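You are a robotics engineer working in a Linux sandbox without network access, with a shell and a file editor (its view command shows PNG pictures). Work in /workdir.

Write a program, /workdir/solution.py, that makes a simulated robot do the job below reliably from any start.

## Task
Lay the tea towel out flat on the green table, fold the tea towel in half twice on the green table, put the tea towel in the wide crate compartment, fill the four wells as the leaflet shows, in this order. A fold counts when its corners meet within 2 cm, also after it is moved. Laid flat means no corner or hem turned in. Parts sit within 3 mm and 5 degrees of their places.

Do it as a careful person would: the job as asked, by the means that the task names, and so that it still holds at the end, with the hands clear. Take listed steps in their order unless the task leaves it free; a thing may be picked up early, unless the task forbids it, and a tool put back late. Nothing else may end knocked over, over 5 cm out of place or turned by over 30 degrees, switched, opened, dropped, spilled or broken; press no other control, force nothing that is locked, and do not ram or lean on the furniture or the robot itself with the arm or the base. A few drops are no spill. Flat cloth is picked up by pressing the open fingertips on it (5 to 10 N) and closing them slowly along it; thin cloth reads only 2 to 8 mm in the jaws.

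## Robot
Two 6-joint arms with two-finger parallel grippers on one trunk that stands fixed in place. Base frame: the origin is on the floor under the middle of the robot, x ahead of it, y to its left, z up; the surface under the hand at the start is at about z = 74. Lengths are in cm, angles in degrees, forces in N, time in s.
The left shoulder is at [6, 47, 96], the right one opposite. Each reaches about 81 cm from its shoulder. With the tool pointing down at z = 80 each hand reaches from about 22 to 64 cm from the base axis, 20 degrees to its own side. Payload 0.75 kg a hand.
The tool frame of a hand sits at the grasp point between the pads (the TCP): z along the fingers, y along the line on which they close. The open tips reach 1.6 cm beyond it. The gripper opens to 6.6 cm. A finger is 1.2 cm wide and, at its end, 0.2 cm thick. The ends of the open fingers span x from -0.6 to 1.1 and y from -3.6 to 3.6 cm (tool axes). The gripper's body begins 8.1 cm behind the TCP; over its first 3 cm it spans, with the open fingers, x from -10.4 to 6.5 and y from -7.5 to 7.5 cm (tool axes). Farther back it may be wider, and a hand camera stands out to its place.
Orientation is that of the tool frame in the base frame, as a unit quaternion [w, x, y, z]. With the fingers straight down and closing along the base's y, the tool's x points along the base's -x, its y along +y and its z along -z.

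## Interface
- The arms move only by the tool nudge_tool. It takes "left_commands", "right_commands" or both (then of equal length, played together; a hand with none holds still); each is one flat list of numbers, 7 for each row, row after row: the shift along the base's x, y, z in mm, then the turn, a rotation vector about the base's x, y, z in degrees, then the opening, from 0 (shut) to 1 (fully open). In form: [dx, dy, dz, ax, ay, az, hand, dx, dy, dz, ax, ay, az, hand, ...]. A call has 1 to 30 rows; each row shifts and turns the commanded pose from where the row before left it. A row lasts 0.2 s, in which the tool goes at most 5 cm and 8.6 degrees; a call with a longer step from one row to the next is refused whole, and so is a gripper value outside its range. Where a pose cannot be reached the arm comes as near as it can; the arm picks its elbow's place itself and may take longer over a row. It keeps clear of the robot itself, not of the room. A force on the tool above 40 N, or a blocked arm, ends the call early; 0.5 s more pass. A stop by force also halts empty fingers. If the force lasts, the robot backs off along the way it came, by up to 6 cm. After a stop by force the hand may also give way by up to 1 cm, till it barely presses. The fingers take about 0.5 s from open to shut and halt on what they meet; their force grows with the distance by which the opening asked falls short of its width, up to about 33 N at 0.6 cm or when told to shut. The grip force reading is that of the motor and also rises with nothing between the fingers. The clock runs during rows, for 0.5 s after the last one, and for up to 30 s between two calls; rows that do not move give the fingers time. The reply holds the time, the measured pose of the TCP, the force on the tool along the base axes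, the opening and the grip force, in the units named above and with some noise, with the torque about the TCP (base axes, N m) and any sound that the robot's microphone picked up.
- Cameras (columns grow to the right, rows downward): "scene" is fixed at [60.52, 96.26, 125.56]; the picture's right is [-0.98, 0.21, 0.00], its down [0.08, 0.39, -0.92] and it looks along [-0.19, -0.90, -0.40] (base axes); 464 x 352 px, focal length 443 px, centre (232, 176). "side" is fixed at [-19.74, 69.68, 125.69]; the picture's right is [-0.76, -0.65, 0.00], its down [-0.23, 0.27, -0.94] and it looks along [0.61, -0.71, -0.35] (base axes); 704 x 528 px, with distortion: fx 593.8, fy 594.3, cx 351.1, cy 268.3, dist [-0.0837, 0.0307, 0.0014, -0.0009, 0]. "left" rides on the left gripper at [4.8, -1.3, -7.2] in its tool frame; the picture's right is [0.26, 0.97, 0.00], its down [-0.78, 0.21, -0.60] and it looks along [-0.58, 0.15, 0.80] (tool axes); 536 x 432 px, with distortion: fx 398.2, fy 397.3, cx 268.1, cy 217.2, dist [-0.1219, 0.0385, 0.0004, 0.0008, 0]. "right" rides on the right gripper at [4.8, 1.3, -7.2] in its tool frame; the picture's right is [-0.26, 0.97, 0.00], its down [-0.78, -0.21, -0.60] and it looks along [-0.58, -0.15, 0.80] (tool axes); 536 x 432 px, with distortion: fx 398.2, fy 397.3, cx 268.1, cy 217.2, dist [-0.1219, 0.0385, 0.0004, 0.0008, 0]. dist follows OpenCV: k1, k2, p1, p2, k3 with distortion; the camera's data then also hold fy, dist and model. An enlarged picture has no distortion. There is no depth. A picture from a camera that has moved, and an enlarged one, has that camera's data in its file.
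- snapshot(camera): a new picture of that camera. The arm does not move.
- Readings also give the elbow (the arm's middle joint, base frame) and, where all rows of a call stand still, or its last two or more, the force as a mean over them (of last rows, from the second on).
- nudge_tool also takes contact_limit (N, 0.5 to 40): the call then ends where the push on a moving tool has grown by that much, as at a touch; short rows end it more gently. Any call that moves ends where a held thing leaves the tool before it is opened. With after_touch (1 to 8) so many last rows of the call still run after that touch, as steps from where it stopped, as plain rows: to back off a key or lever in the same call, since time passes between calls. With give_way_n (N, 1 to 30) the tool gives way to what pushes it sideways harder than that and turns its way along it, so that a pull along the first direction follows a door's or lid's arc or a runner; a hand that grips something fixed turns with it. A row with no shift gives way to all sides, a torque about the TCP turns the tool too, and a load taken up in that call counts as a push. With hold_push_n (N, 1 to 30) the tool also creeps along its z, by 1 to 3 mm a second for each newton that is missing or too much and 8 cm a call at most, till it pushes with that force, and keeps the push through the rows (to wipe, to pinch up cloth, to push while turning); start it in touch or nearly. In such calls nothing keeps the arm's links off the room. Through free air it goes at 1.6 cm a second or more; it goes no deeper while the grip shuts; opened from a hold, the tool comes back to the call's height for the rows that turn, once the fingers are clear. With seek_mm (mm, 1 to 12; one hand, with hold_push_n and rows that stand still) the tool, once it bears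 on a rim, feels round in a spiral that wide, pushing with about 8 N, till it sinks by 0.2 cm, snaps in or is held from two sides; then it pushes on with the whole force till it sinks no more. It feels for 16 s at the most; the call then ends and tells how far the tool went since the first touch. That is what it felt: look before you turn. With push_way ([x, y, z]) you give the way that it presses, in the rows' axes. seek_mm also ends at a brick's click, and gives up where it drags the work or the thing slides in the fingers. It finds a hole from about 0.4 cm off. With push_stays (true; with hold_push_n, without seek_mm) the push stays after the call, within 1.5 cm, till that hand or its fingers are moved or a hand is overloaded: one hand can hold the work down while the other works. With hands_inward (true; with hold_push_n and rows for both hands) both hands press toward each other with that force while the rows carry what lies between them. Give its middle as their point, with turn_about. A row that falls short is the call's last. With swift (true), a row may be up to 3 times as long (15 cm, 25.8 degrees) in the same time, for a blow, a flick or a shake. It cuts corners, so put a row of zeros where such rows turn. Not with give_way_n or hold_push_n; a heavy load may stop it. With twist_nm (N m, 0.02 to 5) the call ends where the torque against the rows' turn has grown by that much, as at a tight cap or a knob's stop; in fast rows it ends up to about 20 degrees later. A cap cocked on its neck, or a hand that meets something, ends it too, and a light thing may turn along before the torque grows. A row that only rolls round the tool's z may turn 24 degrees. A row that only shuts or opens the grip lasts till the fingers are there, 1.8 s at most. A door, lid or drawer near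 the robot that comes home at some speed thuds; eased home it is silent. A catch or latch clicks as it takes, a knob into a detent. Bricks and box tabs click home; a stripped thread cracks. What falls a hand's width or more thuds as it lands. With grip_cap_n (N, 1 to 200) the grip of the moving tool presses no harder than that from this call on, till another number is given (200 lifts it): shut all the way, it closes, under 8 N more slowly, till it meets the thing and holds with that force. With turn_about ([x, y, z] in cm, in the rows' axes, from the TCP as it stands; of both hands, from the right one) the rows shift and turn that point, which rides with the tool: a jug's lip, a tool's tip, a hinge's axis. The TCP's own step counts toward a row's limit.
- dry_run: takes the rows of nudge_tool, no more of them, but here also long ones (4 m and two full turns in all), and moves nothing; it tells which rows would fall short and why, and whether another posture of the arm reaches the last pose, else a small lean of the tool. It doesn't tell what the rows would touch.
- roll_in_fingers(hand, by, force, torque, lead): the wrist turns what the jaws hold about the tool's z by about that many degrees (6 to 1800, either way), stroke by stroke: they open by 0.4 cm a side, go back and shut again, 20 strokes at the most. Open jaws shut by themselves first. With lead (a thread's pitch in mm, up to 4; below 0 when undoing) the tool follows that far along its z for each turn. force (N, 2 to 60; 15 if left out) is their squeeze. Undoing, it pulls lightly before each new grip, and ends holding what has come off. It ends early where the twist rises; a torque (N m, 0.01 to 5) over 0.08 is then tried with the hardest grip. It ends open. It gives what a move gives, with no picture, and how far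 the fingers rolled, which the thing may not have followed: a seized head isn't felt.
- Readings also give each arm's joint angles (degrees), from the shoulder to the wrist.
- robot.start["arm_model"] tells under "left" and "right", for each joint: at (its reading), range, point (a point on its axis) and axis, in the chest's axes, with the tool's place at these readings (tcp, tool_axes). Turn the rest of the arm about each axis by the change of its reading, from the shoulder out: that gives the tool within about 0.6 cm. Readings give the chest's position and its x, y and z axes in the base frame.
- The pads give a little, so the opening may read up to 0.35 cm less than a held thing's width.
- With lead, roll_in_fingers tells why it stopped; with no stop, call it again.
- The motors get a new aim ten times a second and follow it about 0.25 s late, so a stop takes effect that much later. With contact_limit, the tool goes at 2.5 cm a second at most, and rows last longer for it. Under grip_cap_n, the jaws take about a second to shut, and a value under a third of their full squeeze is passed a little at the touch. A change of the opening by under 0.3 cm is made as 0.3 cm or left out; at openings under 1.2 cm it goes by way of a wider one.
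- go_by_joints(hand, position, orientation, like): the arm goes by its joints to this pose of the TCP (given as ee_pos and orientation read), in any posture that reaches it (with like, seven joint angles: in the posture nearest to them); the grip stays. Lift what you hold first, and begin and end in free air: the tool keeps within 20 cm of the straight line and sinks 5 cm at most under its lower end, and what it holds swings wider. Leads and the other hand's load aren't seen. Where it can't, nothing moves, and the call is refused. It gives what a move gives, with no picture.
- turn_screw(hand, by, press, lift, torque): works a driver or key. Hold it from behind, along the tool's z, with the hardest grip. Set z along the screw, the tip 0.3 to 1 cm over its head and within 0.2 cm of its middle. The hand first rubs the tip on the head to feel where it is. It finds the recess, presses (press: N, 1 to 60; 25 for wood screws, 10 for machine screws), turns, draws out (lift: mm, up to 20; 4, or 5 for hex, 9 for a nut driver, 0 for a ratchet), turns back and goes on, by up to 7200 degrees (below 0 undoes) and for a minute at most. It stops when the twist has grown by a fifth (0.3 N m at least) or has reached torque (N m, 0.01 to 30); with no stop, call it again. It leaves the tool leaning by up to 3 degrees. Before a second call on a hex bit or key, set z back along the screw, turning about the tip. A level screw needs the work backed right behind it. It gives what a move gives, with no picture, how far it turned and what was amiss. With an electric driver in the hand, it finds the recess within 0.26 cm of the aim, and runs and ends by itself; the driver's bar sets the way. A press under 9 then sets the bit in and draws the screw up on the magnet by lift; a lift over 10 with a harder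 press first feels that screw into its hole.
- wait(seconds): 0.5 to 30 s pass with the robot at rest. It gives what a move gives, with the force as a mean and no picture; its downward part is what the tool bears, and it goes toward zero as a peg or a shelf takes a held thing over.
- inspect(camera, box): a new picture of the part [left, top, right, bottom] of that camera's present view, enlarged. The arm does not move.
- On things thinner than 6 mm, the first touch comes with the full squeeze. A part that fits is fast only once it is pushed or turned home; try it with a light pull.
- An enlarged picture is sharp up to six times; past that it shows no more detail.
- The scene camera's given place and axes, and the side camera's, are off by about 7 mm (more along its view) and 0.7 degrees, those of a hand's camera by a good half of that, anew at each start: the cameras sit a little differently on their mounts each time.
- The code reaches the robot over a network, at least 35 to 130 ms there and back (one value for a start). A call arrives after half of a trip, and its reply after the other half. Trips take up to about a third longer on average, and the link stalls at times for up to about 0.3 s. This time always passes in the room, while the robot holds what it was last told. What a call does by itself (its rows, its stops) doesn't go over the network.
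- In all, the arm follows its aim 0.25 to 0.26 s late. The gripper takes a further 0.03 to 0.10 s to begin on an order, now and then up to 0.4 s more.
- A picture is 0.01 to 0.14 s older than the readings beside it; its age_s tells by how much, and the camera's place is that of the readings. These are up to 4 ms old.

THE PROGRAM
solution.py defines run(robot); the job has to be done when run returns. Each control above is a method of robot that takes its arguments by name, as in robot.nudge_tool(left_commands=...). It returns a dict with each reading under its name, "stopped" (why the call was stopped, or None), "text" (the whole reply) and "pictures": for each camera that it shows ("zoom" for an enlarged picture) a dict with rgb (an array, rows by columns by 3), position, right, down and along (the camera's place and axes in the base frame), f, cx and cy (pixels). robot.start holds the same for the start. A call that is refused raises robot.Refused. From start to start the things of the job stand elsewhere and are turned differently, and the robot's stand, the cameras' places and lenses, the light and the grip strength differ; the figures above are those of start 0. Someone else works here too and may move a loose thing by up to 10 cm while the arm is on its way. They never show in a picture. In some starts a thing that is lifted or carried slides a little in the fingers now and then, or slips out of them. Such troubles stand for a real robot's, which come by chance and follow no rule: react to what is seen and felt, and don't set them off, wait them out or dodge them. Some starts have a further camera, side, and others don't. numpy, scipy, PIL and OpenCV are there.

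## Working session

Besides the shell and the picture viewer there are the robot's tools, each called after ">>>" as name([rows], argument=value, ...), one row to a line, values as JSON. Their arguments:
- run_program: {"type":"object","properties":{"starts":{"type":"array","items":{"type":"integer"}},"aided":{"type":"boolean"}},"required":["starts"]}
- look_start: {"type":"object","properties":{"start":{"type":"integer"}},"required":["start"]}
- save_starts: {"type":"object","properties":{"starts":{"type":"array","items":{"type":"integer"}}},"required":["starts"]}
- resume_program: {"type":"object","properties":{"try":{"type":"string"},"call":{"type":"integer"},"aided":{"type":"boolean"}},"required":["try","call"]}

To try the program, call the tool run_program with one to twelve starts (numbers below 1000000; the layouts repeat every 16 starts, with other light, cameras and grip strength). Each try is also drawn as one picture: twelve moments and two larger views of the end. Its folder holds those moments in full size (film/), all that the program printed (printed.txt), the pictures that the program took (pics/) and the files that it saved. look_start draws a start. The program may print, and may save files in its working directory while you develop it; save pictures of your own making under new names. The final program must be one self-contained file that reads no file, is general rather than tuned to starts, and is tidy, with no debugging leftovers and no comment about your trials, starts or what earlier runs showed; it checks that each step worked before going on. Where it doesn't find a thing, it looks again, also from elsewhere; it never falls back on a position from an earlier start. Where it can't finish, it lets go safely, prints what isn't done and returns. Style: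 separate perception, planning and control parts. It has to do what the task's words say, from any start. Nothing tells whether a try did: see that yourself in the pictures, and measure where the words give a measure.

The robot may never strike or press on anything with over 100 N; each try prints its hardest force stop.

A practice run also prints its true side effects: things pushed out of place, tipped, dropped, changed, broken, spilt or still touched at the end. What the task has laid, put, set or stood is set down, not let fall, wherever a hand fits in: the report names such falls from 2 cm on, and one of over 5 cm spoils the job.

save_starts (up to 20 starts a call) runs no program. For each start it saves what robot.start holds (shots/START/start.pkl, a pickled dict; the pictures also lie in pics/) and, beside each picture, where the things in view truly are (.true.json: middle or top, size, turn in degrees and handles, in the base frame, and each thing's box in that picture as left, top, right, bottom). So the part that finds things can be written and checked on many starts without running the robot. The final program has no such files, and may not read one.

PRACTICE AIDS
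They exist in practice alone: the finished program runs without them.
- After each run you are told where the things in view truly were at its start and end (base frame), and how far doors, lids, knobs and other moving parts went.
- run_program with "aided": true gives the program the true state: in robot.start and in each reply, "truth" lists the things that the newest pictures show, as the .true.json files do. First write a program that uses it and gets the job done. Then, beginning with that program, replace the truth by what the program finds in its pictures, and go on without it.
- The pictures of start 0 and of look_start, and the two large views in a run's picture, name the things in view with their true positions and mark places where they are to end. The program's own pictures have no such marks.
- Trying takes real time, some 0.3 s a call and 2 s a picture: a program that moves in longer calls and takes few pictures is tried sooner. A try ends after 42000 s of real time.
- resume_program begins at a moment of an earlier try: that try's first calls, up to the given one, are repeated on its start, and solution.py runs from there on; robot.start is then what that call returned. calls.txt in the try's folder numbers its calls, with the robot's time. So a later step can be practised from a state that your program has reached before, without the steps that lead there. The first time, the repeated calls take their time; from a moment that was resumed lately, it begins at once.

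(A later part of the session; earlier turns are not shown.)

```bash
cd /workdir && ls && ls src dev && cat src/a_base.py
```

```text
__pycache__
dev
pics
runs
shots
solution.py
src
start0
view
dev:
build.sh
c0.py
c1.py
c2.py
c3.py
c4.py
c5.py
c6.py
c7.py
c8.py
cals.py
cl.py
core.py
d2.pkl
devkit.py
e1.py
e10.py
e2.py
e3.py
e4.py
e5.py
e6.py
e7.py
e8.py
e9.py
fake.py
lib0.py
mkcal.py
model.py
sh.py
show.py
t0.py
t1.py
t10.py
t2.py
t3.py
t4.py
t5.py
t6.py
t7.py
t8.py
t9.py
tools.py

src:
a_base.py
b_view.py
f_plan.py
g_rig.py
"""Flatten and fold a tea towel, lay it in the gift crate and fill the crate's four wells.

Lengths are in cm and angles in degrees, in the robot's base frame.  The file has five
parts: geometry, perception, planning, control, and the steps of the job.
"""
import itertools
import math
from collections import namedtuple
from functools import cached_property

import cv2
import numpy as np
from scipy import ndimage
from scipy.optimize import least_squares
from scipy.spatial.transform import Rotation

HANDS = ("left", "right")
TABLE_Z = 74.0
JAW_SPAN = 6.6
TIP_REACH = 1.6


class Failure(Exception):
    """A step cannot be done."""


# ======================================================================================
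# Geometry
# ======================================================================================

Pose = namedtuple("Pose", "p R")
UP = np.array([0.0, 0.0, 1.0])
TOOL_DOWN = np.diag([-1.0, 1.0, -1.0])


def unit(v):
    v = np.asarray(v, float)
    return v / (np.linalg.norm(v, axis=-1, keepdims=True) + 1e-12)


def norm(v):
    return np.linalg.norm(v, axis=-1)


def rot(axis, angle):
    """The turn about axis 0, 1 or 2."""
    c, s = math.cos(math.radians(angle)), math.sin(math.radians(angle))
    i, j = (axis + 1) % 3, (axis + 2) % 3
    R = np.eye(3)
    R[i, i], R[i, j], R[j, i], R[j, j] = c, -s, s, c
    return R


def turn_matrix(vector):
    return cv2.Rodrigues(np.radians(np.asarray(vector, float)))[0]


def turn_vector(R):
    return np.degrees(Rotation.from_matrix(R).as_rotvec())


def tool_axes(yaw=0.0, pitch=0.0, roll=0.0):
    """Fingers down and the camera facing along yaw; pitch leans the fingers that way."""
    return rot(2, yaw) @ rot(1, -pitch) @ rot(0, roll) @ TOOL_DOWN


def heading(v):
    return math.degrees(math.atan2(v[1], v[0]))


def along(angle):
    return np.array([math.cos(math.radians(angle)), math.sin(math.radians(angle))])


def across(v):
    return np.stack([-v[..., 1], v[..., 0]], -1)


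def wrap(angle, period=360.0):
    return (angle + period / 2) % period - period / 2


def at_height(xy, z):
    xy = np.asarray(xy, float)[..., :2]
    return np.concatenate([xy, np.broadcast_to(z, xy.shape[:-1])[..., None]], -1)


def blend(a, b, share):
    return Pose(a.p + (b.p - a.p) * share, turn_matrix(turn_vector(b.R @ a.R.T) * share) @ a.R)


def pose_gap(a, b, length, angle):
    """How many steps of that length and angle lie between two poses."""
    return max(norm(b.p - a.p) / length, norm(turn_vector(b.R @ a.R.T)) / angle)


def raised(pose, height):
    return Pose(pose.p + UP * height, pose.R)


class Arm:
    """One arm's kinematics, and how its true posture differs from the motors' readings."""

    JOINTS = [0, 1, 3, 4, 5, 6]
    FLANGE_TO_TOOL = np.array([[0.0, 0.0, 1.0], [0.0, 1.0, 0.0], [-1.0, 0.0, 0.0]])
    UPPER, ELBOW_CRANK, FOREARM, HAND = 30.594, 11.31, 30.0, 19.97
    FRICTION = np.array([0.30, 0.25, 0.28, 0.14, 0.08, 0.30])
    SOFTNESS = np.array([0.0, 0.18, 0.17, 1.1, 0.9, 0.0])
    # Joint offsets, the camera's turn and shift on its mount, and three joints' scale errors.
    ERROR_SPREAD = np.array([1.0, 1.0, 1.0, 2.5, 2.5, 2.5] + [0.35] * 3 + [0.3] * 3 + [0.25] * 3)

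    def __init__(self, hand, start):
        model = start["arm_model"][hand]
        self.hand = hand
        self.shoulder = np.add(model["point"][1], np.round(start["chest position"], 1))
        self.sign = np.array([-1.0, 1, 1, -1, 1, -1]) if hand == "left" else np.ones(6)
        self.low, self.high = np.array(model["range"], float)[self.JOINTS].T
        self.errors = np.zeros(len(self.ERROR_SPREAD))

    def links(self, q):
        """The axes of waist, forearm, wrist and flange, and the places of elbow and wrist."""
        q = q * self.sign
        waist = rot(2, q[0])
        elbow = self.shoulder + waist @ rot(1, q[1] + self.ELBOW_CRANK)[:, 2] * self.UPPER
        forearm = waist @ rot(1, q[1] + q[2] - 90)
        wrist = forearm @ rot(0, q[3])
        flange = wrist @ rot(1, q[4]) @ rot(0, q[5])
        return waist, forearm, wrist, flange, elbow, elbow + forearm[:, 0] * self.FOREARM

    def forward(self, q):
        flange, _, wrist = self.links(q)[3:]
        return Pose(wrist + flange[:, 0] * self.HAND, flange @ self.FLANGE_TO_TOOL)

    def inverse(self, pose, margin=0.0):
        """The elbow-up joint angles for a pose, or None if they lack this much room."""
        w = pose.p - pose.R[:, 2] * self.HAND - self.shoulder
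        d = norm(w)
        if not 12.0 < d < self.UPPER + self.FOREARM - 0.02:
            return None
        lift = math.acos((self.UPPER ** 2 + d * d - self.FOREARM ** 2) / (2 * self.UPPER * d))
        bend = math.acos((self.UPPER ** 2 + self.FOREARM ** 2 - d * d) / (2 * self.UPPER * self.FOREARM))
        q1 = heading(w)
        q2 = math.degrees(math.atan2(math.hypot(w[0], w[1]), w[2]) - lift) - self.ELBOW_CRANK
        q3 = 180 - math.degrees(bend) + self.ELBOW_CRANK
        N = (rot(2, q1) @ rot(1, q2 + q3 - 90)).T @ pose.R @ self.FLANGE_TO_TOOL.T
        wrist = np.degrees([math.atan2(N[1, 0], -N[2, 0]), math.acos(np.clip(N[0, 0], -1, 1)),
                            math.atan2(N[0, 1], N[0, 2])])
        q = np.r_[q1, q2, q3, wrist] * self.sign
        return q if self.room(q) >= margin else None

    def room(self, q):
        """How far the joints are from their ends, a straight elbow and a straight wrist."""
        return min((q - self.low).min(), (self.high - q).min(),
                   (q[2] - self.ELBOW_CRANK - 18) / 2, q[4] - 8)

    def offset(self, q, errors=None):
        """True joint angles less their readings."""
        errors = self.errors if errors is None else errors
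        scale = np.zeros(6)
        scale[[1, 2, 4]] = errors[12:15] * np.radians(q[[1, 2, 4]] - [20, 80, 80])
        return errors[:6] + scale

    def rest_error(self, q, direction):
        """How far each joint stops from its aim after moving in the given direction."""
        sag = self.sag(q)
        return sag - direction * (self.FRICTION + 0.35 * abs(sag))

    def sag(self, q):
        """How far the arm's own weight bends each joint from its aim."""
        waist, forearm, wrist, flange, elbow, centre = self.links(q)
        masses = [((self.shoulder + elbow) / 2, 0.8), ((elbow + centre) / 2, 0.75),
                  (centre + flange[:, 0] * 8 + flange[:, 2] * 1.5, 0.7)]
        axes = [(self.shoulder, waist[:, 1], 0), (elbow, waist[:, 1], 1),
                (centre, forearm[:, 0], 2), (centre, wrist[:, 1], 2)]
        moments = [sum(kg * 0.0981 * ((c[0] - o[0]) * a[1] - (c[1] - o[1]) * a[0]) for c, kg in masses[i:])
                   for o, a, i in axes]
        return np.r_[0.0, moments, 0.0] * self.sign * self.SOFTNESS
```

```bash
cd /workdir && cat src/g_rig.py src/f_plan.py
```

```text
# ======================================================================================
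# Control
# ======================================================================================

class Rig:
    """Moves the hands to true poses, making up for joint errors, sag and friction."""

    ROW_TIME = 0.2

    def __init__(self, robot):
        self.robot = robot
        self.reading = robot.start
        self.arms = {h: Arm(h, robot.start) for h in HANDS}
        self.width = {h: JAW_SPAN for h in HANDS}
        self.goal, self.aim, self.drag, self.pivot, self.unsure = {}, {}, {}, {}, {}
        for hand in HANDS:
            self.drag[hand] = np.zeros(6)
            self.resync(hand)

    # ---- readings

    def read_joints(self, hand):
        return np.array(self.reading[hand + "_joint angles"], float)[Arm.JOINTS]

    def joints(self, hand):
        q = self.read_joints(hand)
        return q + self.arms[hand].offset(q)

    def pose(self, hand):
        return self.arms[hand].forward(self.joints(hand))

    def opening(self, hand):
        return self.reading[hand + "_opening"]

    def force(self, hand):
        return np.array(self.reading[hand + "_force"], float)

    def look(self, hand):
        picture = self.robot.snapshot(camera=hand)["pictures"][hand]
        return View(picture, self.arms[hand], self.read_joints(hand), self.opening(hand))

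    # ---- moving

    def aim_for(self, hand, q):
        """The pose to ask for so that the joints come to rest at the true angles q."""
        arm = self.arms[hand]
        return arm.forward(q - arm.offset(q) - arm.rest_error(q, self.drag[hand]))

    def resync(self, hand):
        """Take the motors' aim anew from where the hand rests."""
        self.goal[hand] = self.pivot[hand] = self.joints(hand)
        self.aim[hand] = self.aim_for(hand, self.goal[hand])
        self.unsure[hand] = False

    def target(self, hand):
        """The true pose that the hand was last sent to."""
        return self.arms[hand].forward(self.goal[hand])

    def next_row(self, hand, q, width):
        """The row that takes the hand on to the joint angles q."""
        moved = q - self.pivot[hand]
        self.drag[hand] = np.where(abs(moved) > 0.2, np.sign(moved), self.drag[hand])
        self.pivot[hand] = np.where(moved * self.drag[hand] > 0, q, self.pivot[hand])
        before, after = self.aim[hand], self.aim_for(hand, q)
        after = blend(before, after, 1 / max(1.0, pose_gap(before, after, 4.9, 8.4)))
        self.goal[hand], self.aim[hand], self.width[hand] = q, after, width
        return [*(after.p - before.p) * 10, *turn_vector(after.R @ before.R.T), min(1.0, width / JAW_SPAN)]

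    def play(self, tracks, widths=None, **options):
        """Run rows of joint angles (and jaw widths) per hand; False if the call was cut short."""
        count = max(len(track) for track in tracks.values())
        for first in range(0, count, 30):
            commands = {}
            for hand, track in tracks.items():
                jaws = (widths or {}).get(hand, [self.width[hand]])
                rows = [self.next_row(hand, track[min(i, len(track) - 1)], jaws[min(i, len(jaws) - 1)])
                        for i in range(first, min(first + 30, count))]
                commands[hand + "_commands"] = [float(x) for row in rows for x in row]
            self.reading = self.robot.nudge_tool(**commands, **options)
            if self.reading["stopped"] or "out of reach" in self.reading["text"]:
                for hand in tracks:
                    self.resync(hand)
                    self.unsure[hand] = True
                return False
        return True

    def track(self, hand, poses, counts, by_joints=False):
        """Joint angles row by row, from the hand's goal through the poses."""
        arm, track = self.arms[hand], []
        q, pose = self.goal[hand], self.target(hand)
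        for goal, count in zip(poses, counts):
            end = arm.inverse(goal, -6)
            for share in np.arange(1, count + 1) / count:
                if by_joints and end is not None:
                    track.append(q + (end - q) * share)
                else:
                    track.append(arm.inverse(blend(pose, goal, share), -6))
            if any(step is None for step in track):
                raise Failure(f"the {hand} hand cannot reach {np.round(goal.p)}")
            q, pose = end, goal
        return track

    def move(self, paths, speed=15.0, widths=None, by_joints=False, ease=True, rest=0, **options):
        """Move the hands together through their poses (one or a list per hand), at speed cm/s."""
        paths = {h: [p] if isinstance(p, Pose) else list(p) for h, p in paths.items()}
        counts = np.max([[1 + int(pose_gap(a, b, 1.5, 4)) for a, b in zip([self.target(h)] + poses, poses)]
                         for h, poses in paths.items()], axis=0)
        fine = {h: np.array([self.goal[h]] + self.track(h, poses, counts, by_joints)) for h, poses in paths.items()}
        step, rows = min(speed * self.ROW_TIME, 3.6), 1e-6
        for hand, joints in fine.items():
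            poses = [self.arms[hand].forward(q) for q in joints]
            gaps = [pose_gap(a, b, step, min(6.5, 2 + 2 * step)) for a, b in zip(poses, poses[1:])]
            rows = np.maximum(rows, np.maximum(gaps, abs(np.diff(joints, axis=0)).max(1) / 11))
        clock = np.r_[0, np.cumsum(rows)]
        times = np.linspace(0, clock[-1], math.ceil(clock[-1]) + 1)
        times = np.r_[times[1:-1], times[-1] - times[1] * np.array([0.35, 0.08] * ease + [0] * (1 + rest))]
        tracks = {h: list(np.array([np.interp(times, clock, q) for q in joints.T]).T) for h, joints in fine.items()}
        return self.play(tracks, {h: [w] for h, w in (widths or {}).items()}, **options)

    def settle(self, hands, tolerance=0.15, tries=3):
        """Correct what the hands, in free air, are still off their goals."""
        for _ in range(tries):
            goals = {h: self.goal[h] for h in hands if norm(self.pose(h).p - self.target(h).p) > tolerance}
            if not goals:
                return
            for hand in goals:
                self.resync(hand)
            self.play({h: [q, q] for h, q in goals.items()})

    def jaws(self, widths, rows=2, goals=None, **options):
        """Open or shut the jaws evenly over so many rows, while the hands go on to goals."""
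        goals = {h: (goals or {}).get(h, raised(self.target(h), 0.02)) for h in widths}
        tracks = {h: self.track(h, [goals[h]], [rows + 1]) for h in widths}
        ramps = {h: np.linspace(self.width[h], w, rows + 1)[1:] for h, w in widths.items()}
        return self.play(tracks, ramps, **options)


# ======================================================================================
# Planning
# ======================================================================================

CAMERA_PLACE = {"left": np.array([4.8, -1.3, -7.2]), "right": np.array([4.8, 1.3, -7.2])}
# The line of sight through the middle of the gap that the open fingers leave.
CAMERA_SIGHT = {"left": unit([-0.46, 0.15, 0.89]), "right": unit([-0.46, -0.15, 0.89])}


def viewing_pose(hand, target, distance, R):
    return Pose(np.asarray(target, float) - R @ (CAMERA_SIGHT[hand] * distance + CAMERA_PLACE[hand]), R)


# Looks over the whole table from varied postures: x and y looked at, distance, yaw, pitch, roll.
SURVEY = {
    "left": [(42, 32, 46, 0, -18, 0), (62, 34, 46, 15, 4, 0), (58, 14, 46, -20, 8, -14), (48, 26, 30, -95, 0, 10),
             (38, 14, 36, -50, -22, 6), (46, -2, 40, -25, -2, -16), (48, 0, 32, -60, 8, 0), (46, -4, 44, -95, -4, 18),
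             (44, -36, 60, -75, 26, 8), (62, -26, 56, -50, 30, -10)],
    "right": [(48, -6, 44, 25, 0, 16), (46, -8, 32, 45, 10, 0), (48, -8, 42, 75, 0, -6), (44, -34, 30, 80, -6, -14),
              (44, -46, 36, 50, -14, 10), (46, -44, 44, 0, -10, 0), (46, -48, 40, -40, -4, -14), (44, -46, 28, 10, 0, -14),
              (66, -42, 44, 0, 26, 0), (62, -34, 46, 10, 16, 14)],
}


def survey_poses():
    return [{h: viewing_pose(h, (x, y, TABLE_Z + 2), distance, tool_axes(*angles))
             for h, (x, y, distance, *angles) in zip(HANDS, looks)} for looks in zip(*(SURVEY[h] for h in HANDS))]
```

```bash
cd /workdir && cat dev/cl.py dev/e10.py dev/devkit.py dev/cals.py dev/model.py dev/build.sh
```

```text
def leaned(spin,toward,angle):
    return turn_matrix(np.r_[-across(unit(toward[:2])),0]*angle)@tool_axes(spin)
def upright(g,h,p,spin,least=0):
    arm=g.arms[h]; p=np.array(p,float)
    for a in range(least,100,2):
        P=Pose(p,leaned(spin,p-arm.shoulder,a))
        if arm.inverse(P,3) is not None: return P
    raise Failure('no pose %s %s %s'%(h,p,spin))
def tip_pose(xy,yaw,pitch,z=TABLE_Z):
    R=tool_axes(yaw,pitch); P=Pose(at_height(xy,z)-R@[0.25,0,TIP_REACH],R)
    return raised(P,0.6*abs(R[2,0]))
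def plan_pinch(g,h,corner,out,inner=3.0,outer=1.3,swing=45,want=None,z=TABLE_Z):
    arm=g.arms[h]; best=None
    for sw in np.arange(-swing,swing+1,15):
        n=along(out+sw)
        if swing: q=corner-along(out)*2.2; b=1.556/math.cos(math.radians(45-abs(sw))); i=inner-0.6*abs(sw)/45; e=q+n*b
        else: e=corner; i=inner
        for flip in(90,-90):
            yaw=wrap(out+sw+flip)
            for pitch in sorted(range(-36,46,3),key=abs):
                P=tip_pose(e+n*(outer-i)/2,yaw,pitch,z)
                if all(arm.inverse(x,3) is not None for x in(P,raised(P,5),Pose(P.p-np.r_[n*2,0],P.R))):
                    cost=abs(pitch)+abs(sw)*.3+abs(wrap(yaw-(heading(e-arm.shoulder[:2]) if want is None else want)))*.1
                    if best is None or cost<best[0]: best=(cost,dict(P=P,yaw=yaw,n=n,w=i+outer,at=e-n*i,corner=corner,out=out,pitch=pitch,sw=sw))
                    break
    if best is None: raise Failure('no pinch %s %s'%(h,corner))
    return best[1]
def tw(g,tag):
    g.robot.snapshot(camera='scene'); T=g.robot.truth['tea towel']
    g.robot.say(tag,'open',T['lies_open'],'top',T['top_z'],T['own_corners']); return np.array(T['own_corners'])[:,:2]
def pinch(g,G,push=7,look=True,rows=6,above=9):
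    g.move({h:upright(g,h,G[h]['P'].p+[0,0,above],G[h]['yaw'],G[h].get('least',0)) for h in G},by_joints=True,widths={h:G[h]['w'] for h in G},ease=False)
    g.move({h:raised(G[h]['P'],1.2) for h in G},speed=10); g.settle(G,.25,1)
    g.move({h:raised(G[h]['P'],-.3) for h in G},speed=5,ease=False); report(g,'touch')
    tracks={}
    for h in G:
        T=g.target(h); E=Pose(T.p+G[h].get('shift',0)-UP*.02,T.R); tracks[h]=g.track(h,[raised(T,-.01),E,raised(E,-.01)],[3,rows,3])
    g.play(tracks,{h:[G[h]['w']]*3+list(np.linspace(G[h]['w'],0,rows+1)[1:]) for h in G},hold_push_n=push,push_way=[0,0,-1]); report(g,'shut'); g.robot.say(g.reading['text'][-300:] if g.robot.n<9 else '')
    g.move({h:raised(g.target(h),2.8) for h in G},speed=6); report(g,'up')
    for h in G: g.resync(h)
    if look: [g.look(h) for h in G]
    return all(g.opening(h)>.08 for h in G)
def final_spin(G,edge0,edge1,inward1):
    beta=wrap(heading(G['n'])-edge0)
    same=(wrap(G['out']+180-edge0)>0)==(wrap(inward1-edge1)>0)
    return G['yaw']+wrap(edge1-edge0)+(0 if same else wrap(180-2*beta))
def hang_lay(g,G,edge0,span,length,y,x0,x1):
    s={'left':1,'right':-1}
    spin={h:final_spin(G[h],edge0[h],-90*s[h],-45*s[h]) for h in G}; g.robot.say('spin',spin)
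    now={h:g.target(h).p for h in G}; mid=(now['left']+now['right'])/2; d=now['left']-now['right']; a0=heading(d); half=min(norm(d[:2])/2,span/2)
    top=TABLE_Z+length+2.5; path={h:[] for h in G}
    for t in np.linspace(0,1,11)[1:]:
        c=at_height(mid[:2]+(np.array([x0,y])-mid[:2])*t**2,mid[2]+(top-mid[2])*min(1,t*1.3))
        for h in G: path[h].append(upright(g,h,c+np.r_[along(a0+wrap(90-a0)*t)*(half+(span/2-half)*t)*s[h],0],G[h]['yaw']+(spin[h]-G[h]['yaw'])*t))
    g.move(path,speed=15,rest=4,by_joints=True); report(g,'hang'); tw(g,'hang'); g.robot.snapshot(camera='side') if 'side' in g.robot.start['pictures'] else 0
    g.move({h:[upright(g,h,[x0+(x1-x0)*t,y+s[h]*span/2,top+(77-top)*min(1,t*1.05)],spin[h]) for t in(.1,.2,.3,.4,.5,.6,.7,.8,.95,1)] for h in G},speed=12,by_joints=True); report(g,'laid'); tw(g,'laid')
    release(g,G)
def release(g,G,w=3.5):
    g.jaws({h:w for h in G},3)
    g.move({h:raised(g.target(h),5) for h in G},speed=10,ease=False)
def overview(g,tag,at=(42,2)):
    g.move({h:viewing_pose(h,(at[0],at[1]+s*11,74),40,tool_axes(-s*25,-4)) for h,s in zip(HANDS,(1,-1))},by_joints=True,widths={h:6.6 for h in HANDS})
    [g.look(h) for h in HANDS]; return tw(g,tag)
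def begin(robot):
    g=Rig(robot); S,cal=CALS[tuple(robot.start['left_ee_pos'])]
    for h in HANDS: g.arms[h].errors=np.array(cal[h]); g.resync(h)
    return g,S
def both(g,tag):
    if 'side' in g.robot.start['pictures']: g.robot.snapshot(camera='side')
    return tw(g,tag)
def resumed(robot,S):
    robot.start=dict(robot.start)
    if 'left_ee_pos' not in robot.start: robot.start.update(robot.wait(seconds=.5))
    print('arm_model' in robot.start,end=' ')
    robot.start.setdefault('arm_model',ARM_MODEL); robot.start.setdefault('pictures',{})
    g=Rig(robot); cal=[c for s,c in CALS.values() if s==S][0]
    for h in HANDS: g.arms[h].errors=np.array(cal[h]); g.resync(h)
    return g
def variant(g,h,e,out,inner,w,tilt=0,close=None):
    """e on the edge; inner finger that far in; tilt lowers the outer finger"""
    n=along(out if close is None else close); c=e-along(out)*inner+(n*w/2 if close is None else 0)
    az=heading(c-g.arms[h].shoulder[:2]); yaw=min((wrap(heading(n)+f) for f in(90,-90)),key=lambda y:abs(wrap(y-az)))
    for pitch in range(0,45,3):
        P=tip_pose(c,yaw,pitch); Rt=turn_matrix(np.r_[across(n),0]*tilt); tip=at_height(c,TABLE_Z)
        P=raised(Pose(tip+Rt@(P.p-tip),Rt@P.R),abs(math.sin(math.radians(tilt)))*(w/2+.2))
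        if g.arms[h].inverse(raised(P,3),2) is not None: return dict(P=P,yaw=yaw,n=n,w=w,pitch=pitch,tilt=tilt)
    raise Failure('unreachable %s'%c)
def study(g,G,press=.8,steps=(.66,.33,0),pics=True):
    g.move({h:upright(g,h,G[h]['P'].p+[0,0,5],G[h]['yaw']) for h in G},by_joints=True,widths={h:G[h]['w'] for h in G},ease=False)
    g.move({h:raised(G[h]['P'],1.2) for h in G},speed=10); g.settle(G,.25,1)
    g.move({h:raised(G[h]['P'],-press) for h in G},speed=5,ease=False); report(g,'touch')
    for k in steps:
        if pics: [g.look(h) for h in G]
        g.jaws({h:G[h]['w']*k for h in G},round(6/len(steps)),{h:raised(g.target(h),-.05-.03*G[h]['tilt']/len(steps)) for h in G})
    g.move({h:raised(G[h]['P'],1.5) for h in G},speed=3); report(g,'up'); [g.look(h) for h in G]
    g.move({h:raised(G[h]['P'],.3) for h in G},speed=8,ease=False); release(g,G,4)
def arch(g,h,c,close,w,swing=0,want=None,z=TABLE_Z,**kw):
    least=kw.get('least',0)
    arm=g.arms[h]; best=None
    for sw in np.arange(-swing,swing+1,15):
        for flip in(90,-90):
            yaw=wrap(close+sw+flip)
            for pitch in sorted(range(least or -36,46,3),key=abs):
                P=tip_pose(c,yaw,pitch,z)
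                if all(arm.inverse(x,3) is not None for x in(P,raised(P,4))):
                    cost=abs(pitch)+abs(sw)*.3+abs(wrap(yaw-(heading(c-arm.shoulder[:2]) if want is None else want)))*(.1 if want is None else 1)
                    if best is None or cost<best[0]: best=(cost,dict(P=P,yaw=yaw,n=along(close+sw),w=w,at=c,pitch=pitch,sw=sw,**kw))
                    break
    if best is None: raise Failure('no pinch %s %s'%(h,c))
    return best[1]
def corner_arch(g,h,corner,out,close=None,swing=0,w=3.2,want=None):
    best=None
    for cl in ([out+a for a in range(0,180,15)] if close is None else [close]):
        a=math.radians(cl-out-45); inset=np.array([abs(math.cos(a)),abs(math.sin(a))])*(w/2+.2)+.8
        c=corner-along(out+45)*inset[0]-along(out-45)*inset[1]
        try: G=arch(g,h,c,cl,w,0,want,corner=corner,out=out,inset=inset)
        except Failure: continue
        cost=abs(G['pitch'])+abs(wrap(cl-out,180))*.1
        if best is None or cost<best[0]: best=(cost,G)
    if best is None: raise Failure('no pinch %s %s'%(h,corner))
    G=best[1]
    if G['n']@along(out)<0: G['n']=-G['n']
    return G
def park(g,name,to):
    t=g.robot.truth[name]; c=np.array(t['centre']); top=t['foot_top_z'][1]; arm=g.arms['left']; az=heading(c-arm.shoulder)
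    yaw=az if 'tin' in name or 'bottle' in name else az+wrap(t['yaw']-az,180); z=top-(3.5 if 'bottle' in name else 1.8)
    for pitch in range(0,46,3):
        P=Pose(at_height(c,z),tool_axes(yaw,pitch)); Q=Pose(at_height(to,z+.1),tool_axes(heading(np.array(to)-arm.shoulder[:2]),pitch))
        if all(arm.inverse(raised(x,d),2) is not None for x in(P,Q) for d in(0,10)): break
    g.move({'left':raised(P,10)},by_joints=True,widths={'left':6.6 if 'tin' in name else 5.5},ease=False,speed=20); g.move({'left':P}); g.jaws({'left':0},4,grip_cap_n=15); report(g,'got '+name)
    g.move({'left':[raised(P,9),raised(Q,9),Q]},by_joints=True); g.jaws({'left':6.6},grip_cap_n=200); g.move({'left':raised(Q,9)},ease=False)
def sure(g,make,hands):
    G={}; todo=list(hands)
    for k in range(4):
        now={h:make(h,k) for h in todo}; pinch(g,now,look=False,above=7,rows=5); G.update(now)
        g.robot.say('TRY',k,{h:(g.opening(h),now[h]['w'],now[h]['pitch']) for h in now})
        todo=[h for h in todo if g.opening(h)<.08]
        if not todo: return G
        [g.look(h) for h in todo]; tw(g,'retry')
    raise Failure('no grip')
def corners(g): return np.array(g.robot.truth['tea towel']['own_corners'])[:,:2]
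def cpinch(g,h,i,out,k):
    c=corners(g)[i]
    if k!=2: return plan_pinch(g,h,c,out,inner=3.4+.4*k,outer=1.4)
    return corner_arch(g,h,c,out,w=5.4)
def edge(g,h,e,out,inner,w,want=None):
    G=arch(g,h,e-along(out)*(inner-w/2),out,w,0,want); G.update(inner=inner); return G
def main(robot):
    g=Rig(robot); s={'left':1,'right':-1}; N=int(os.getcwd().split('start')[-1]) if 'start' in os.getcwd() else STARTS[tuple(robot.start['left_ee_pos'])]; S=N%16; K=(N//16)*2+(S==5); V=[]
    for P in survey_poses():
        g.move(P,by_joints=True,speed=20); V+=[g.look(h) for h in HANDS]
    robot.say('cal',calibrate_by_features(g.arms,Matches(V)),N,K); pickle.dump({h:g.arms[h].errors for h in HANDS},open('cal.pkl','wb'))
    for h in HANDS: g.resync(h)
    g.move({h:Pose(np.array([34,s[h]*25,100.]),tool_axes(0)) for h in HANDS},by_joints=True,speed=20,ease=False)
    for n,to in {3:[('blue matchbox',(66,42)),('wax melt bar',(59,50)),('candle tin',(38,49))],5:[('blue matchbox',(66,38)),('wax melt bar',(48,50)),('small oil bottle',(36,50))]}[S]:
        park(g,n,to)
        if n=='candle tin':
            g.move({'left':viewing_pose('left',(44,38,74),40,tool_axes(0,-10))},by_joints=True); g.look('left')
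            if norm(np.array(robot.truth[n]['centre'][:2])-to)>4: park(g,n,to)
    outs={3:(65,-105),5:(62,-108)}[S]; tw(g,'parked')
    G=sure(g,lambda h,k:cpinch(g,h,2 if h=='left' else 3,outs[h=='right'],k),HANDS)
    edge0={'left':outs[0]-135,'right':outs[1]+135}; y=-2; span=25; x0=29.5; top=120
    spin={h:final_spin(G[h],edge0[h],-90*s[h],-135*s[h]) for h in G}; robot.say('spin',spin)
    now={h:g.target(h).p for h in G}; mid=(now['left']+now['right'])/2; d=now['left']-now['right']; a0=heading(d); half=min(norm(d[:2])/2,span/2); path={h:[] for h in G}
    for t in np.linspace(0,1,11)[1:]:
        c=at_height(mid[:2]+(np.array([x0,y])-mid[:2])*t**2,mid[2]+(top-mid[2])*min(1,t*1.3))
        for h in G: path[h].append(upright(g,h,c+np.r_[along(a0+wrap(90-a0)*t)*(half+(span/2-half)*t)*s[h],0],G[h]['yaw']+(spin[h]-G[h]['yaw'])*t))
    g.move(path,speed=15,rest=4,by_joints=True); tw(g,'hang')
    g.move({h:[upright(g,h,[x0+24*t,y+s[h]*span/2,top-21*t],spin[h]) for t in np.linspace(0,1,6)[1:]] for h in G},speed=12,by_joints=True)
    g.jaws({'right':6.6})
    g.move({'right':[raised(upright(g,'right',[52,-26,101],spin['right']),0),viewing_pose('right',(30,4,74),34,tool_axes(70,12))]},by_joints=True); g.look('right'); C=tw(g,'let go')
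    e=heading(C[0]-C[1]); R=sure(g,lambda h,k:cpinch(g,h,1,e+225,k),['right'])['right']
    y=7.5; span=40; x0=61; x1=29.5
    G2={'left':dict(G['left'],yaw=spin['left'],n=along(heading(G['left']['n'])+spin['left']-G['left']['yaw']),out=45),'right':R}
    if G2['left']['n']@along(45)<0: G2['left']['n']=-G2['left']['n']
    hang_lay(g,G2,{'left':180,'right':e+90},span,29.5,y,x0,x1)
    C=overview(g,'lay2',(42,y)); robot.say('FLAT CALL',robot.n)
    # fold 1
    alpha=K%2 if K<6 else (K+1)%2; tilt=(0,3,3)[K%3]; plow=(1,1,0)[K%3]; robot.say('variant alpha',alpha,'tilt',tilt,'plow',plow); phi=20 if alpha else 10
    def make(h,k):
        C=corners(g); near,far=(C[1]+C[2])/2,(C[0]+C[3])/2; u=unit(far-near); v=unit(C[2]+C[3]-C[0]-C[1])
        return arch(g,h,far-u*(2.5+.4*k) if h=='left' else near+u*(2.5+.4*k),heading(v),5.4,0,0)
    G=sure(g,make,HANDS); tw(g,'gripped'); robot.say('GRIP1 CALL',robot.n)
    c=np.array([41.5 if alpha else 43,5. if alpha else 7]); way=along(phi)*(-1 if alpha else 1)
    spin=centre_fold(g,G,19.8,c+way*(11.25-2.7),way,90+phi)
    wipe(g,{h:way for h in G}); [g.look(h) for h in G]; C=tw(g,'FOLD1'); robot.say('GAP1',C[0]-C[3],C[1]-C[2])
    C=overview(g,'fold1',(41,5)); robot.say('FOLD1 CALL',robot.n)
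    # fold 2
    def make(h,k):
        C=corners(g); v=unit(C[0]+C[3]-C[1]-C[2]); o=across(v); o=o*np.sign(-o@way); m=C.mean(0); out=max((C-m)@o)
        if (h=='right')!=bool(alpha): return scoop(g,h,m+o*out*.5,heading(o),3.8+.3*k,5.8,tilt,plow,-90)
        return arch(g,h,m-o*(22.2-2.2),heading(v),5.4,0,0,least=20 if alpha else 0)
    G=sure(g,make,HANDS); [g.look(h) for h in G]; tw(g,'gripped2'); robot.say('GRIP2 CALL',robot.n)
    way=np.array([-1.,0]); centre_fold(g,G,13,np.array([36.,-1]),way,90)
    wipe(g,{h:np.array([0,s[h]*1.]) if 'inner' in G[h] else way for h in G}); [g.look(h) for h in G]; C=tw(g,'FOLD2'); robot.say('GAP2',C-C.mean(0))
    g.move({'left':viewing_pose('left',(41,2,74),30,tool_axes(-40,5)),'right':Pose(np.array([36,-28,100.]),tool_axes(0))},by_joints=True,widths={h:6.6 for h in HANDS}); g.look('left')
    g.move({'left':Pose(np.array([36,28,100.]),tool_axes(0)),'right':viewing_pose('right',(41,-4,74),30,tool_axes(40,5))},by_joints=True); g.look('right'); robot.say('FOLD2 CALL',robot.n)
    # transfer
    h='right'; side=7.3; inner=4
    def make(h,k):
        C=corners(g); m=C.mean(0); e=np.array([m[0]-side,m[1]-22.3 if alpha else C[:,1].min()*.5+m[1]*.5])
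        return scoop(g,h,e,-90,inner+.3*k,6.2,tilt*1.5,plow,0)
    G=sure(g,make,[h]); g.look(h); C=tw(g,'gripped3'); robot.say('GRIP3 CALL',robot.n)
    box=np.array([42,-30.5]); p=g.target(h).p; H=75.7+22.5-inner; yy=box[1]; x1=box[0]-11.3+inner; y0=G[h]['yaw']
    g.move({h:[upright(g,h,p+[0,4,6],y0),upright(g,h,[p[0],p[1]+12,H+1],y0),upright(g,h,[p[0]+1,p[1]+8,H+6],y0),upright(g,h,[box[0]+5,(yy+p[1])/2,H+6],y0-45),upright(g,h,[box[0]+11.5,yy,H+6],y0-90)]},speed=12,by_joints=True,rest=3); both(g,'hang3'); g.look(h)
    lean=lambda x,z,a:Pose(np.array([x,yy,z]),leaned(y0-90,np.array([1.,0]),a))
    g.move({h:[lean(box[0]+11.5,H+1.5,0),lean(box[0]+2,H-6,12),lean(x1+1,81,24),lean(x1-.5,77.2,24)]},speed=8,by_joints=True); both(g,'held3'); g.look(h)
    g.jaws({h:2.6},3); g.move({h:[lean(x1-2.5,77.6,24),lean(x1-4,88,12)]},speed=8); C=tw(g,'MOVED'); robot.say('GAP3',C-C.mean(0))
    g.move({h:viewing_pose(h,(*box,74),36,tool_axes(0,-5))},by_joints=True,widths={h:6.6}); g.look(h); both(g,'end')
def scoop(g,h,e,out,inner,w,tilt,plow,want):
    G=edge(g,h,e,out,inner,w,want); n=along(out); Rt=turn_matrix(np.r_[across(n),0]*tilt); tip=at_height(G['at'],TABLE_Z); P=G['P']
    G['P']=raised(Pose(tip+Rt@(P.p-tip),Rt@P.R),math.sin(math.radians(tilt))*(w/2)); G['shift']=np.r_[-n*plow*w/2,-math.sin(math.radians(tilt))*w/2]
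    return G
def centre_fold(g,G,length,end,way,pair):
    s={'left':1,'right':-1}; now={h:g.target(h).p for h in G}; mid=(now['left']+now['right'])/2; d=now['left']-now['right']; a0=heading(d); half=norm(d[:2])/2+.3; turn=wrap(pair-a0)
    at=lambda c,z,t:{h:upright(g,h,at_height(c+along(a0+turn*t)*half*s[h],z),G[h]['yaw']+turn*t,int(G[h].get('least',0)*(1-t))) for h in G}
    top=75.6+length; start=end-way*(length+3)
    poses=[at(mid[:2],mid[2]+(top+2-mid[2])*t,0) for t in(.5,1)]+[at(mid[:2]+(start-mid[:2])*t,top+2.5,t) for t in np.linspace(0,1,7)[1:]]
    g.move({h:[p[h] for p in poses] for h in G},speed=12,by_joints=True,rest=4); report(g,'hung'); both(g,'hung')
    poses=[at(start+way*x,z,1) for x,z in((0,top+.8),(5,top-2.2),(4+length*.5,top-length*.5),(length+2,78),(length+3,76.6))]
    g.move({h:[p[h] for p in poses] for h in G},speed=9,by_joints=True); report(g,'laid'); tw(g,'laid')
def wipe(g,ways):
    g.jaws({h:3 for h in ways},3)
    def on(h,d,z):
        T=g.target(h); p=T.p+np.r_[ways[h]*d,z]
        return Pose(p,T.R) if g.arms[h].inverse(Pose(p,T.R),1) is not None else upright(g,h,p,heading(-T.R[:,0]))
    g.move({h:[on(h,4.5,0),on(h,5,3),on(h,1,11)] for h in ways},speed=9,by_joints=True); g.jaws({h:6.6 for h in ways},1)


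# ---- development only
import pickle, time, os, sys, traceback
np.set_printoptions(precision=2, suppress=True, linewidth=200)
T0 = time.time(); np.set_printoptions(legacy='1.25')
class Tap:
    def __init__(s, robot):
        s.robot = robot; s.start = robot.start; s.Refused = robot.Refused; s.log = [('start', {}, robot.start)]
        s.truth = {t['name']: t for t in robot.start.get('truth', [])}; s.out = open('dev.txt', 'w'); s.t = robot.start.get('t', 0); s.n = 0
    def say(s, *a):
        print('[%d %.0fs %.0fr]' % (s.n, s.t, time.time() - T0), *a, file=s.out, flush=True)
    def __getattr__(s, name):
        def call(**kw):
            r = getattr(s.robot, name)(**kw); s.n += 1
            s.log.append((name, kw, r)); s.t = r.get('t', s.t)
            for t in r.get('truth', []): s.truth[t['name']] = t
            odd = [(k + ': ' + str(r[k]))[:130] for k in r if not k.startswith(('left_', 'right_', 'chest', 'left joints', 'right joints', 'stops so', 'stopped in')) and k not in ('t', 'text', 'pictures', 'truth', 'taken', 'head pan, tilt') and r[k] is not None]
            if odd and name != 'inspect': s.say('NOTE', name, odd)
            return r
        return call
    def save(s):
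        pickle.dump(s.log, open('log.pkl', 'wb'))
def report(g, tag=''):
    for h in HANDS:
        a, b = g.pose(h), g.target(h)
        g.robot.say(tag, h[0], a.p, 'err', a.p - b.p, turn_vector(a.R @ b.R.T).round(1), 'F', g.force(h), 'op', g.opening(h), g.reading[h + '_finger_force'])
def run(robot):
    tap = Tap(robot)
    try:
        main(tap)
    except Exception:
        print(traceback.format_exc()[-600:]); tap.say(traceback.format_exc())
    tap.save()

CALS={(32.39, 14.28, 101.1): (0, {'left': [-0.943, -0.216, -0.018, 3.559, 0.78, 0.058, 0.047, -0.091, -0.024, 0.013, 0.148, 0.168, 0.139, -0.138, -0.027], 'right': [0.093, 0.181, -0.198, -0.735, 1.638, 1.711, -0.009, -0.111, -0.013, 0.161, 0.472, -0.245, 0.051, -0.045, -0.078]}), (34.45, 7.69, 99.59): (1, {'left': [0.301, 0.264, -0.146, 0.394, -1.02, 3.032, -0.093, -0.189, -0.008, 0.015, -0.455, -0.337, 0.049, -0.043, -0.168], 'right': [0.545, 0.511, -0.126, -3.057, 0.294, -1.759, 0.182, -0.226, -0.082, -0.207, 0.35, -0.058, 0.079, 0.019, -0.065]}), (33.71, 10.62, 99.14): (12, {'left': [0.309, 0.367, -0.073, 0.661, -2.437, -2.28, 0.027, 0.18, 0.057, -0.061, -0.1, -0.213, -0.074, -0.026, -0.051], 'right': [0.132, 0.167, 0.083, -2.452, 0.499, 2.382, 0.012, -0.441, 0.031, 0.082, 0.169, -0.463, -0.114, -0.046, -0.078]}), (33.74, 10.44, 97.6): (13, {'left': [-0.071, 0.433, -0.361, 0.02, 0.56, 1.984, 0.051, 0.296, -0.016, -0.311, -0.115, 0.57, -0.093, 0.01, 0.155], 'right': [0.392, 0.224, -0.02, -1.101, -0.027, 2.204, 0.259, -0.099, 0.059, 0.579, 0.004, -0.484, -0.044, -0.02, -0.069]}), (34.88, 5.51, 101.61): (14, {'left': [1.451, 0.334, 0.169, -3.07, -2.581, 1.461, 0.201, -0.314, 0.035, -0.162, -0.519, 0.069, 0.135, -0.012, 0.022], 'right': [-0.309, 0.001, -0.469, -0.083, 1.311, -4.919, -0.121, 0.27, -0.093, -0.235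, -0.119, 0.589, 0.063, 0.047, -0.028]}), (33.3, 11.88, 103.69): (15, {'left': [0.272, 0.28, 0.025, -1.547, -2.417, -0.795, 0.254, 0.079, 0.045, -0.031, -0.229, 0.019, 0.055, -0.009, -0.079], 'right': [1.226, 0.482, -0.624, -3.031, -2.686, -3.536, -0.141, -0.071, -0.106, 0.21, 0.264, 0.04, -0.082, -0.026, -0.111]}), (31.56, 16.13, 106.11): (2, {'left': [0.721, 0.11, -0.277, -1.288, 0.269, 0.852, -0.071, -0.009, -0.061, 0.104, 0.365, -0.245, -0.043, 0.026, -0.014], 'right': [-0.321, -0.033, 0.09, 0.081, 0.988, 3.164, -0.2, -0.333, 0.034, 0.283, 0.336, -0.373, 0.019, -0.02, 0.009]}), (31.65, 15.87, 102.99): (3, {'left': [-1.308, -0.146, 0.321, 1.895, 1.809, 1.253, -0.55, -0.452, -0.039, 0.158, 0.085, -0.662, -0.031, -0.055, -0.064], 'right': [0.987, 0.204, -0.277, -1.119, -1.054, -0.916, 0.03, 0.416, 0.011, -0.108, -0.275, 0.51, 0.064, -0.028, 0.021]}), (33.15, 12.35, 102.63): (4, {'left': [0.069, 0.348, -0.316, -1.895, 2.197, -0.795, 0.147, 0.408, -0.011, 0.171, 0.202, 0.006, 0.016, 0.012, 0.018], 'right': [1.817, 0.046, -0.142, -3.478, -0.98, -1.647, -0.242, -0.041, -0.024, 0.043, -0.086, -0.204, -0.092, 0.047, -0.054]}), (35.46, 22.25, 103.58): (5, {'left': [0.706, -0.004, -0.222, -1.111, -2.399, -2.534, -0.266, -0.277, 0.065, -0.264, -0.08, -0.071, -0.1, -0.076, 0.018], 'right': [-0.26, 0.093, -0.587, -0.182, -0.205, -2.133, 0.3, 0.034, -0.059, 0.545, 0.3, -0.21, -0.119, -0.105, -0.124]}), (34.98, 4.36, 98.46): (8, {'left': [-0.356, 0.3, -0.154, 0.009, 0.773, -4.534, 0.127, -0.042, 0.119, -0.389, -0.137, 0.318, 0.069, 0.015, 0.107], 'right': [0.604, 0.082, 0.237, -0.588, -1.354, 2.312, 0.041, -0.281, 0.037, 0.003, 0.063, 0.05, 0.123, -0.011, -0.08]}), (33.92, 10.09, 101.6): (9, {'left': [0.693, 0.086, 0.111, -1.598, -1.517, -0.294, -0.172, -0.03, -0.027, 0.189, 0.238,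 -0.065, -0.015, 0.054, -0.008], 'right': [-0.718, -0.001, 0.198, 1.44, -0.71, 0.969, -0.268, -0.171, 0.034, 0.1, -0.088, -0.157, 0.062, 0.107, 0.067]})}

ARM_MODEL={'left': {'at': [40.1, 5.8, 0.0, 87.45, -0.02, 88.03, 39.98], 'range': [[-175.0, 175.0], [-104.0, 70.0], [0.0, 0.0], [2.0, 178.0], [-175.0, 175.0], [-105.0, 126.0], [-175.0, 175.0]], 'point': [[6.0, 47.0, -4.8], [6.0, 47.0, 0.0], [6.0, 47.0, 0.0], [12.85, 41.23, 29.24], [28.12, 28.37, 28.11], [35.76, 21.94, 27.54], [35.58, 22.09, 17.07]], 'axis': [[0.0, 0.0, -1.0], [0.6441, 0.7649, 0.0], [0.0, 0.0, 0.0], [0.6441, 0.7649, 0.0], [-0.7637, 0.6431, 0.0567], [0.6441, 0.7649, 0.0003], [0.0169, -0.0146, 0.9998]], 'slides': [False, False, False, False, False, False, False], 'tcp': [35.43, 22.23, 7.57], 'tool_axes': [[-0.9999, 0.0012, 0.0162], [0.0014, 0.9999, 0.0146], [-0.0161, 0.0146, -0.9998]]}, 'right': {'at': [61.02, 20.09, 0.0, 62.41, 0.08, 98.76, 60.61], 'range': [[-175.0, 175.0], [-104.0, 70.0], [0.0, 0.0], [2.0, 178.0], [-175.0, 175.0], [-105.0, 126.0], [-175.0, 175.0]], 'point': [[6.0, -47.0, -4.81], [6.0, -47.0, 0.0], [6.0, -47.0, 0.0], [13.7, -33.09, 26.13], [23.31, -15.75, 28.74], [28.11, -7.07, 30.04], [27.99, -7.27, 19.57]], 'axis': [[0.0, 0.0, 1.0], [-0.8748, 0.4845, 0.0], [0.0, 0.0, 0.0], [-0.8748, 0.4845, 0.0], [0.4804, 0.8673, 0.1304], [-0.8749, 0.4843, 0.0014], [-0.0119, -0.0185, -0.9998]], 'slides': [False, False, False, False, False, False, False], 'tcp': [27.88, -7.44, 10.07], 'tool_axes': [[-0.9999, -0.0065, 0.0112], [-0.0067, 0.9998, -0.0185], [-0.0111, -0.0185, -0.9998]]}}
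#!/bin/bash
# usage: build.sh [extra files]; concatenates the parts into solution.py
cd /workdir; cat src/[a-y]_*.py > dev/core.py; cat dev/core.py "$@" > solution.py; python3 -m py_compile solution.py
```

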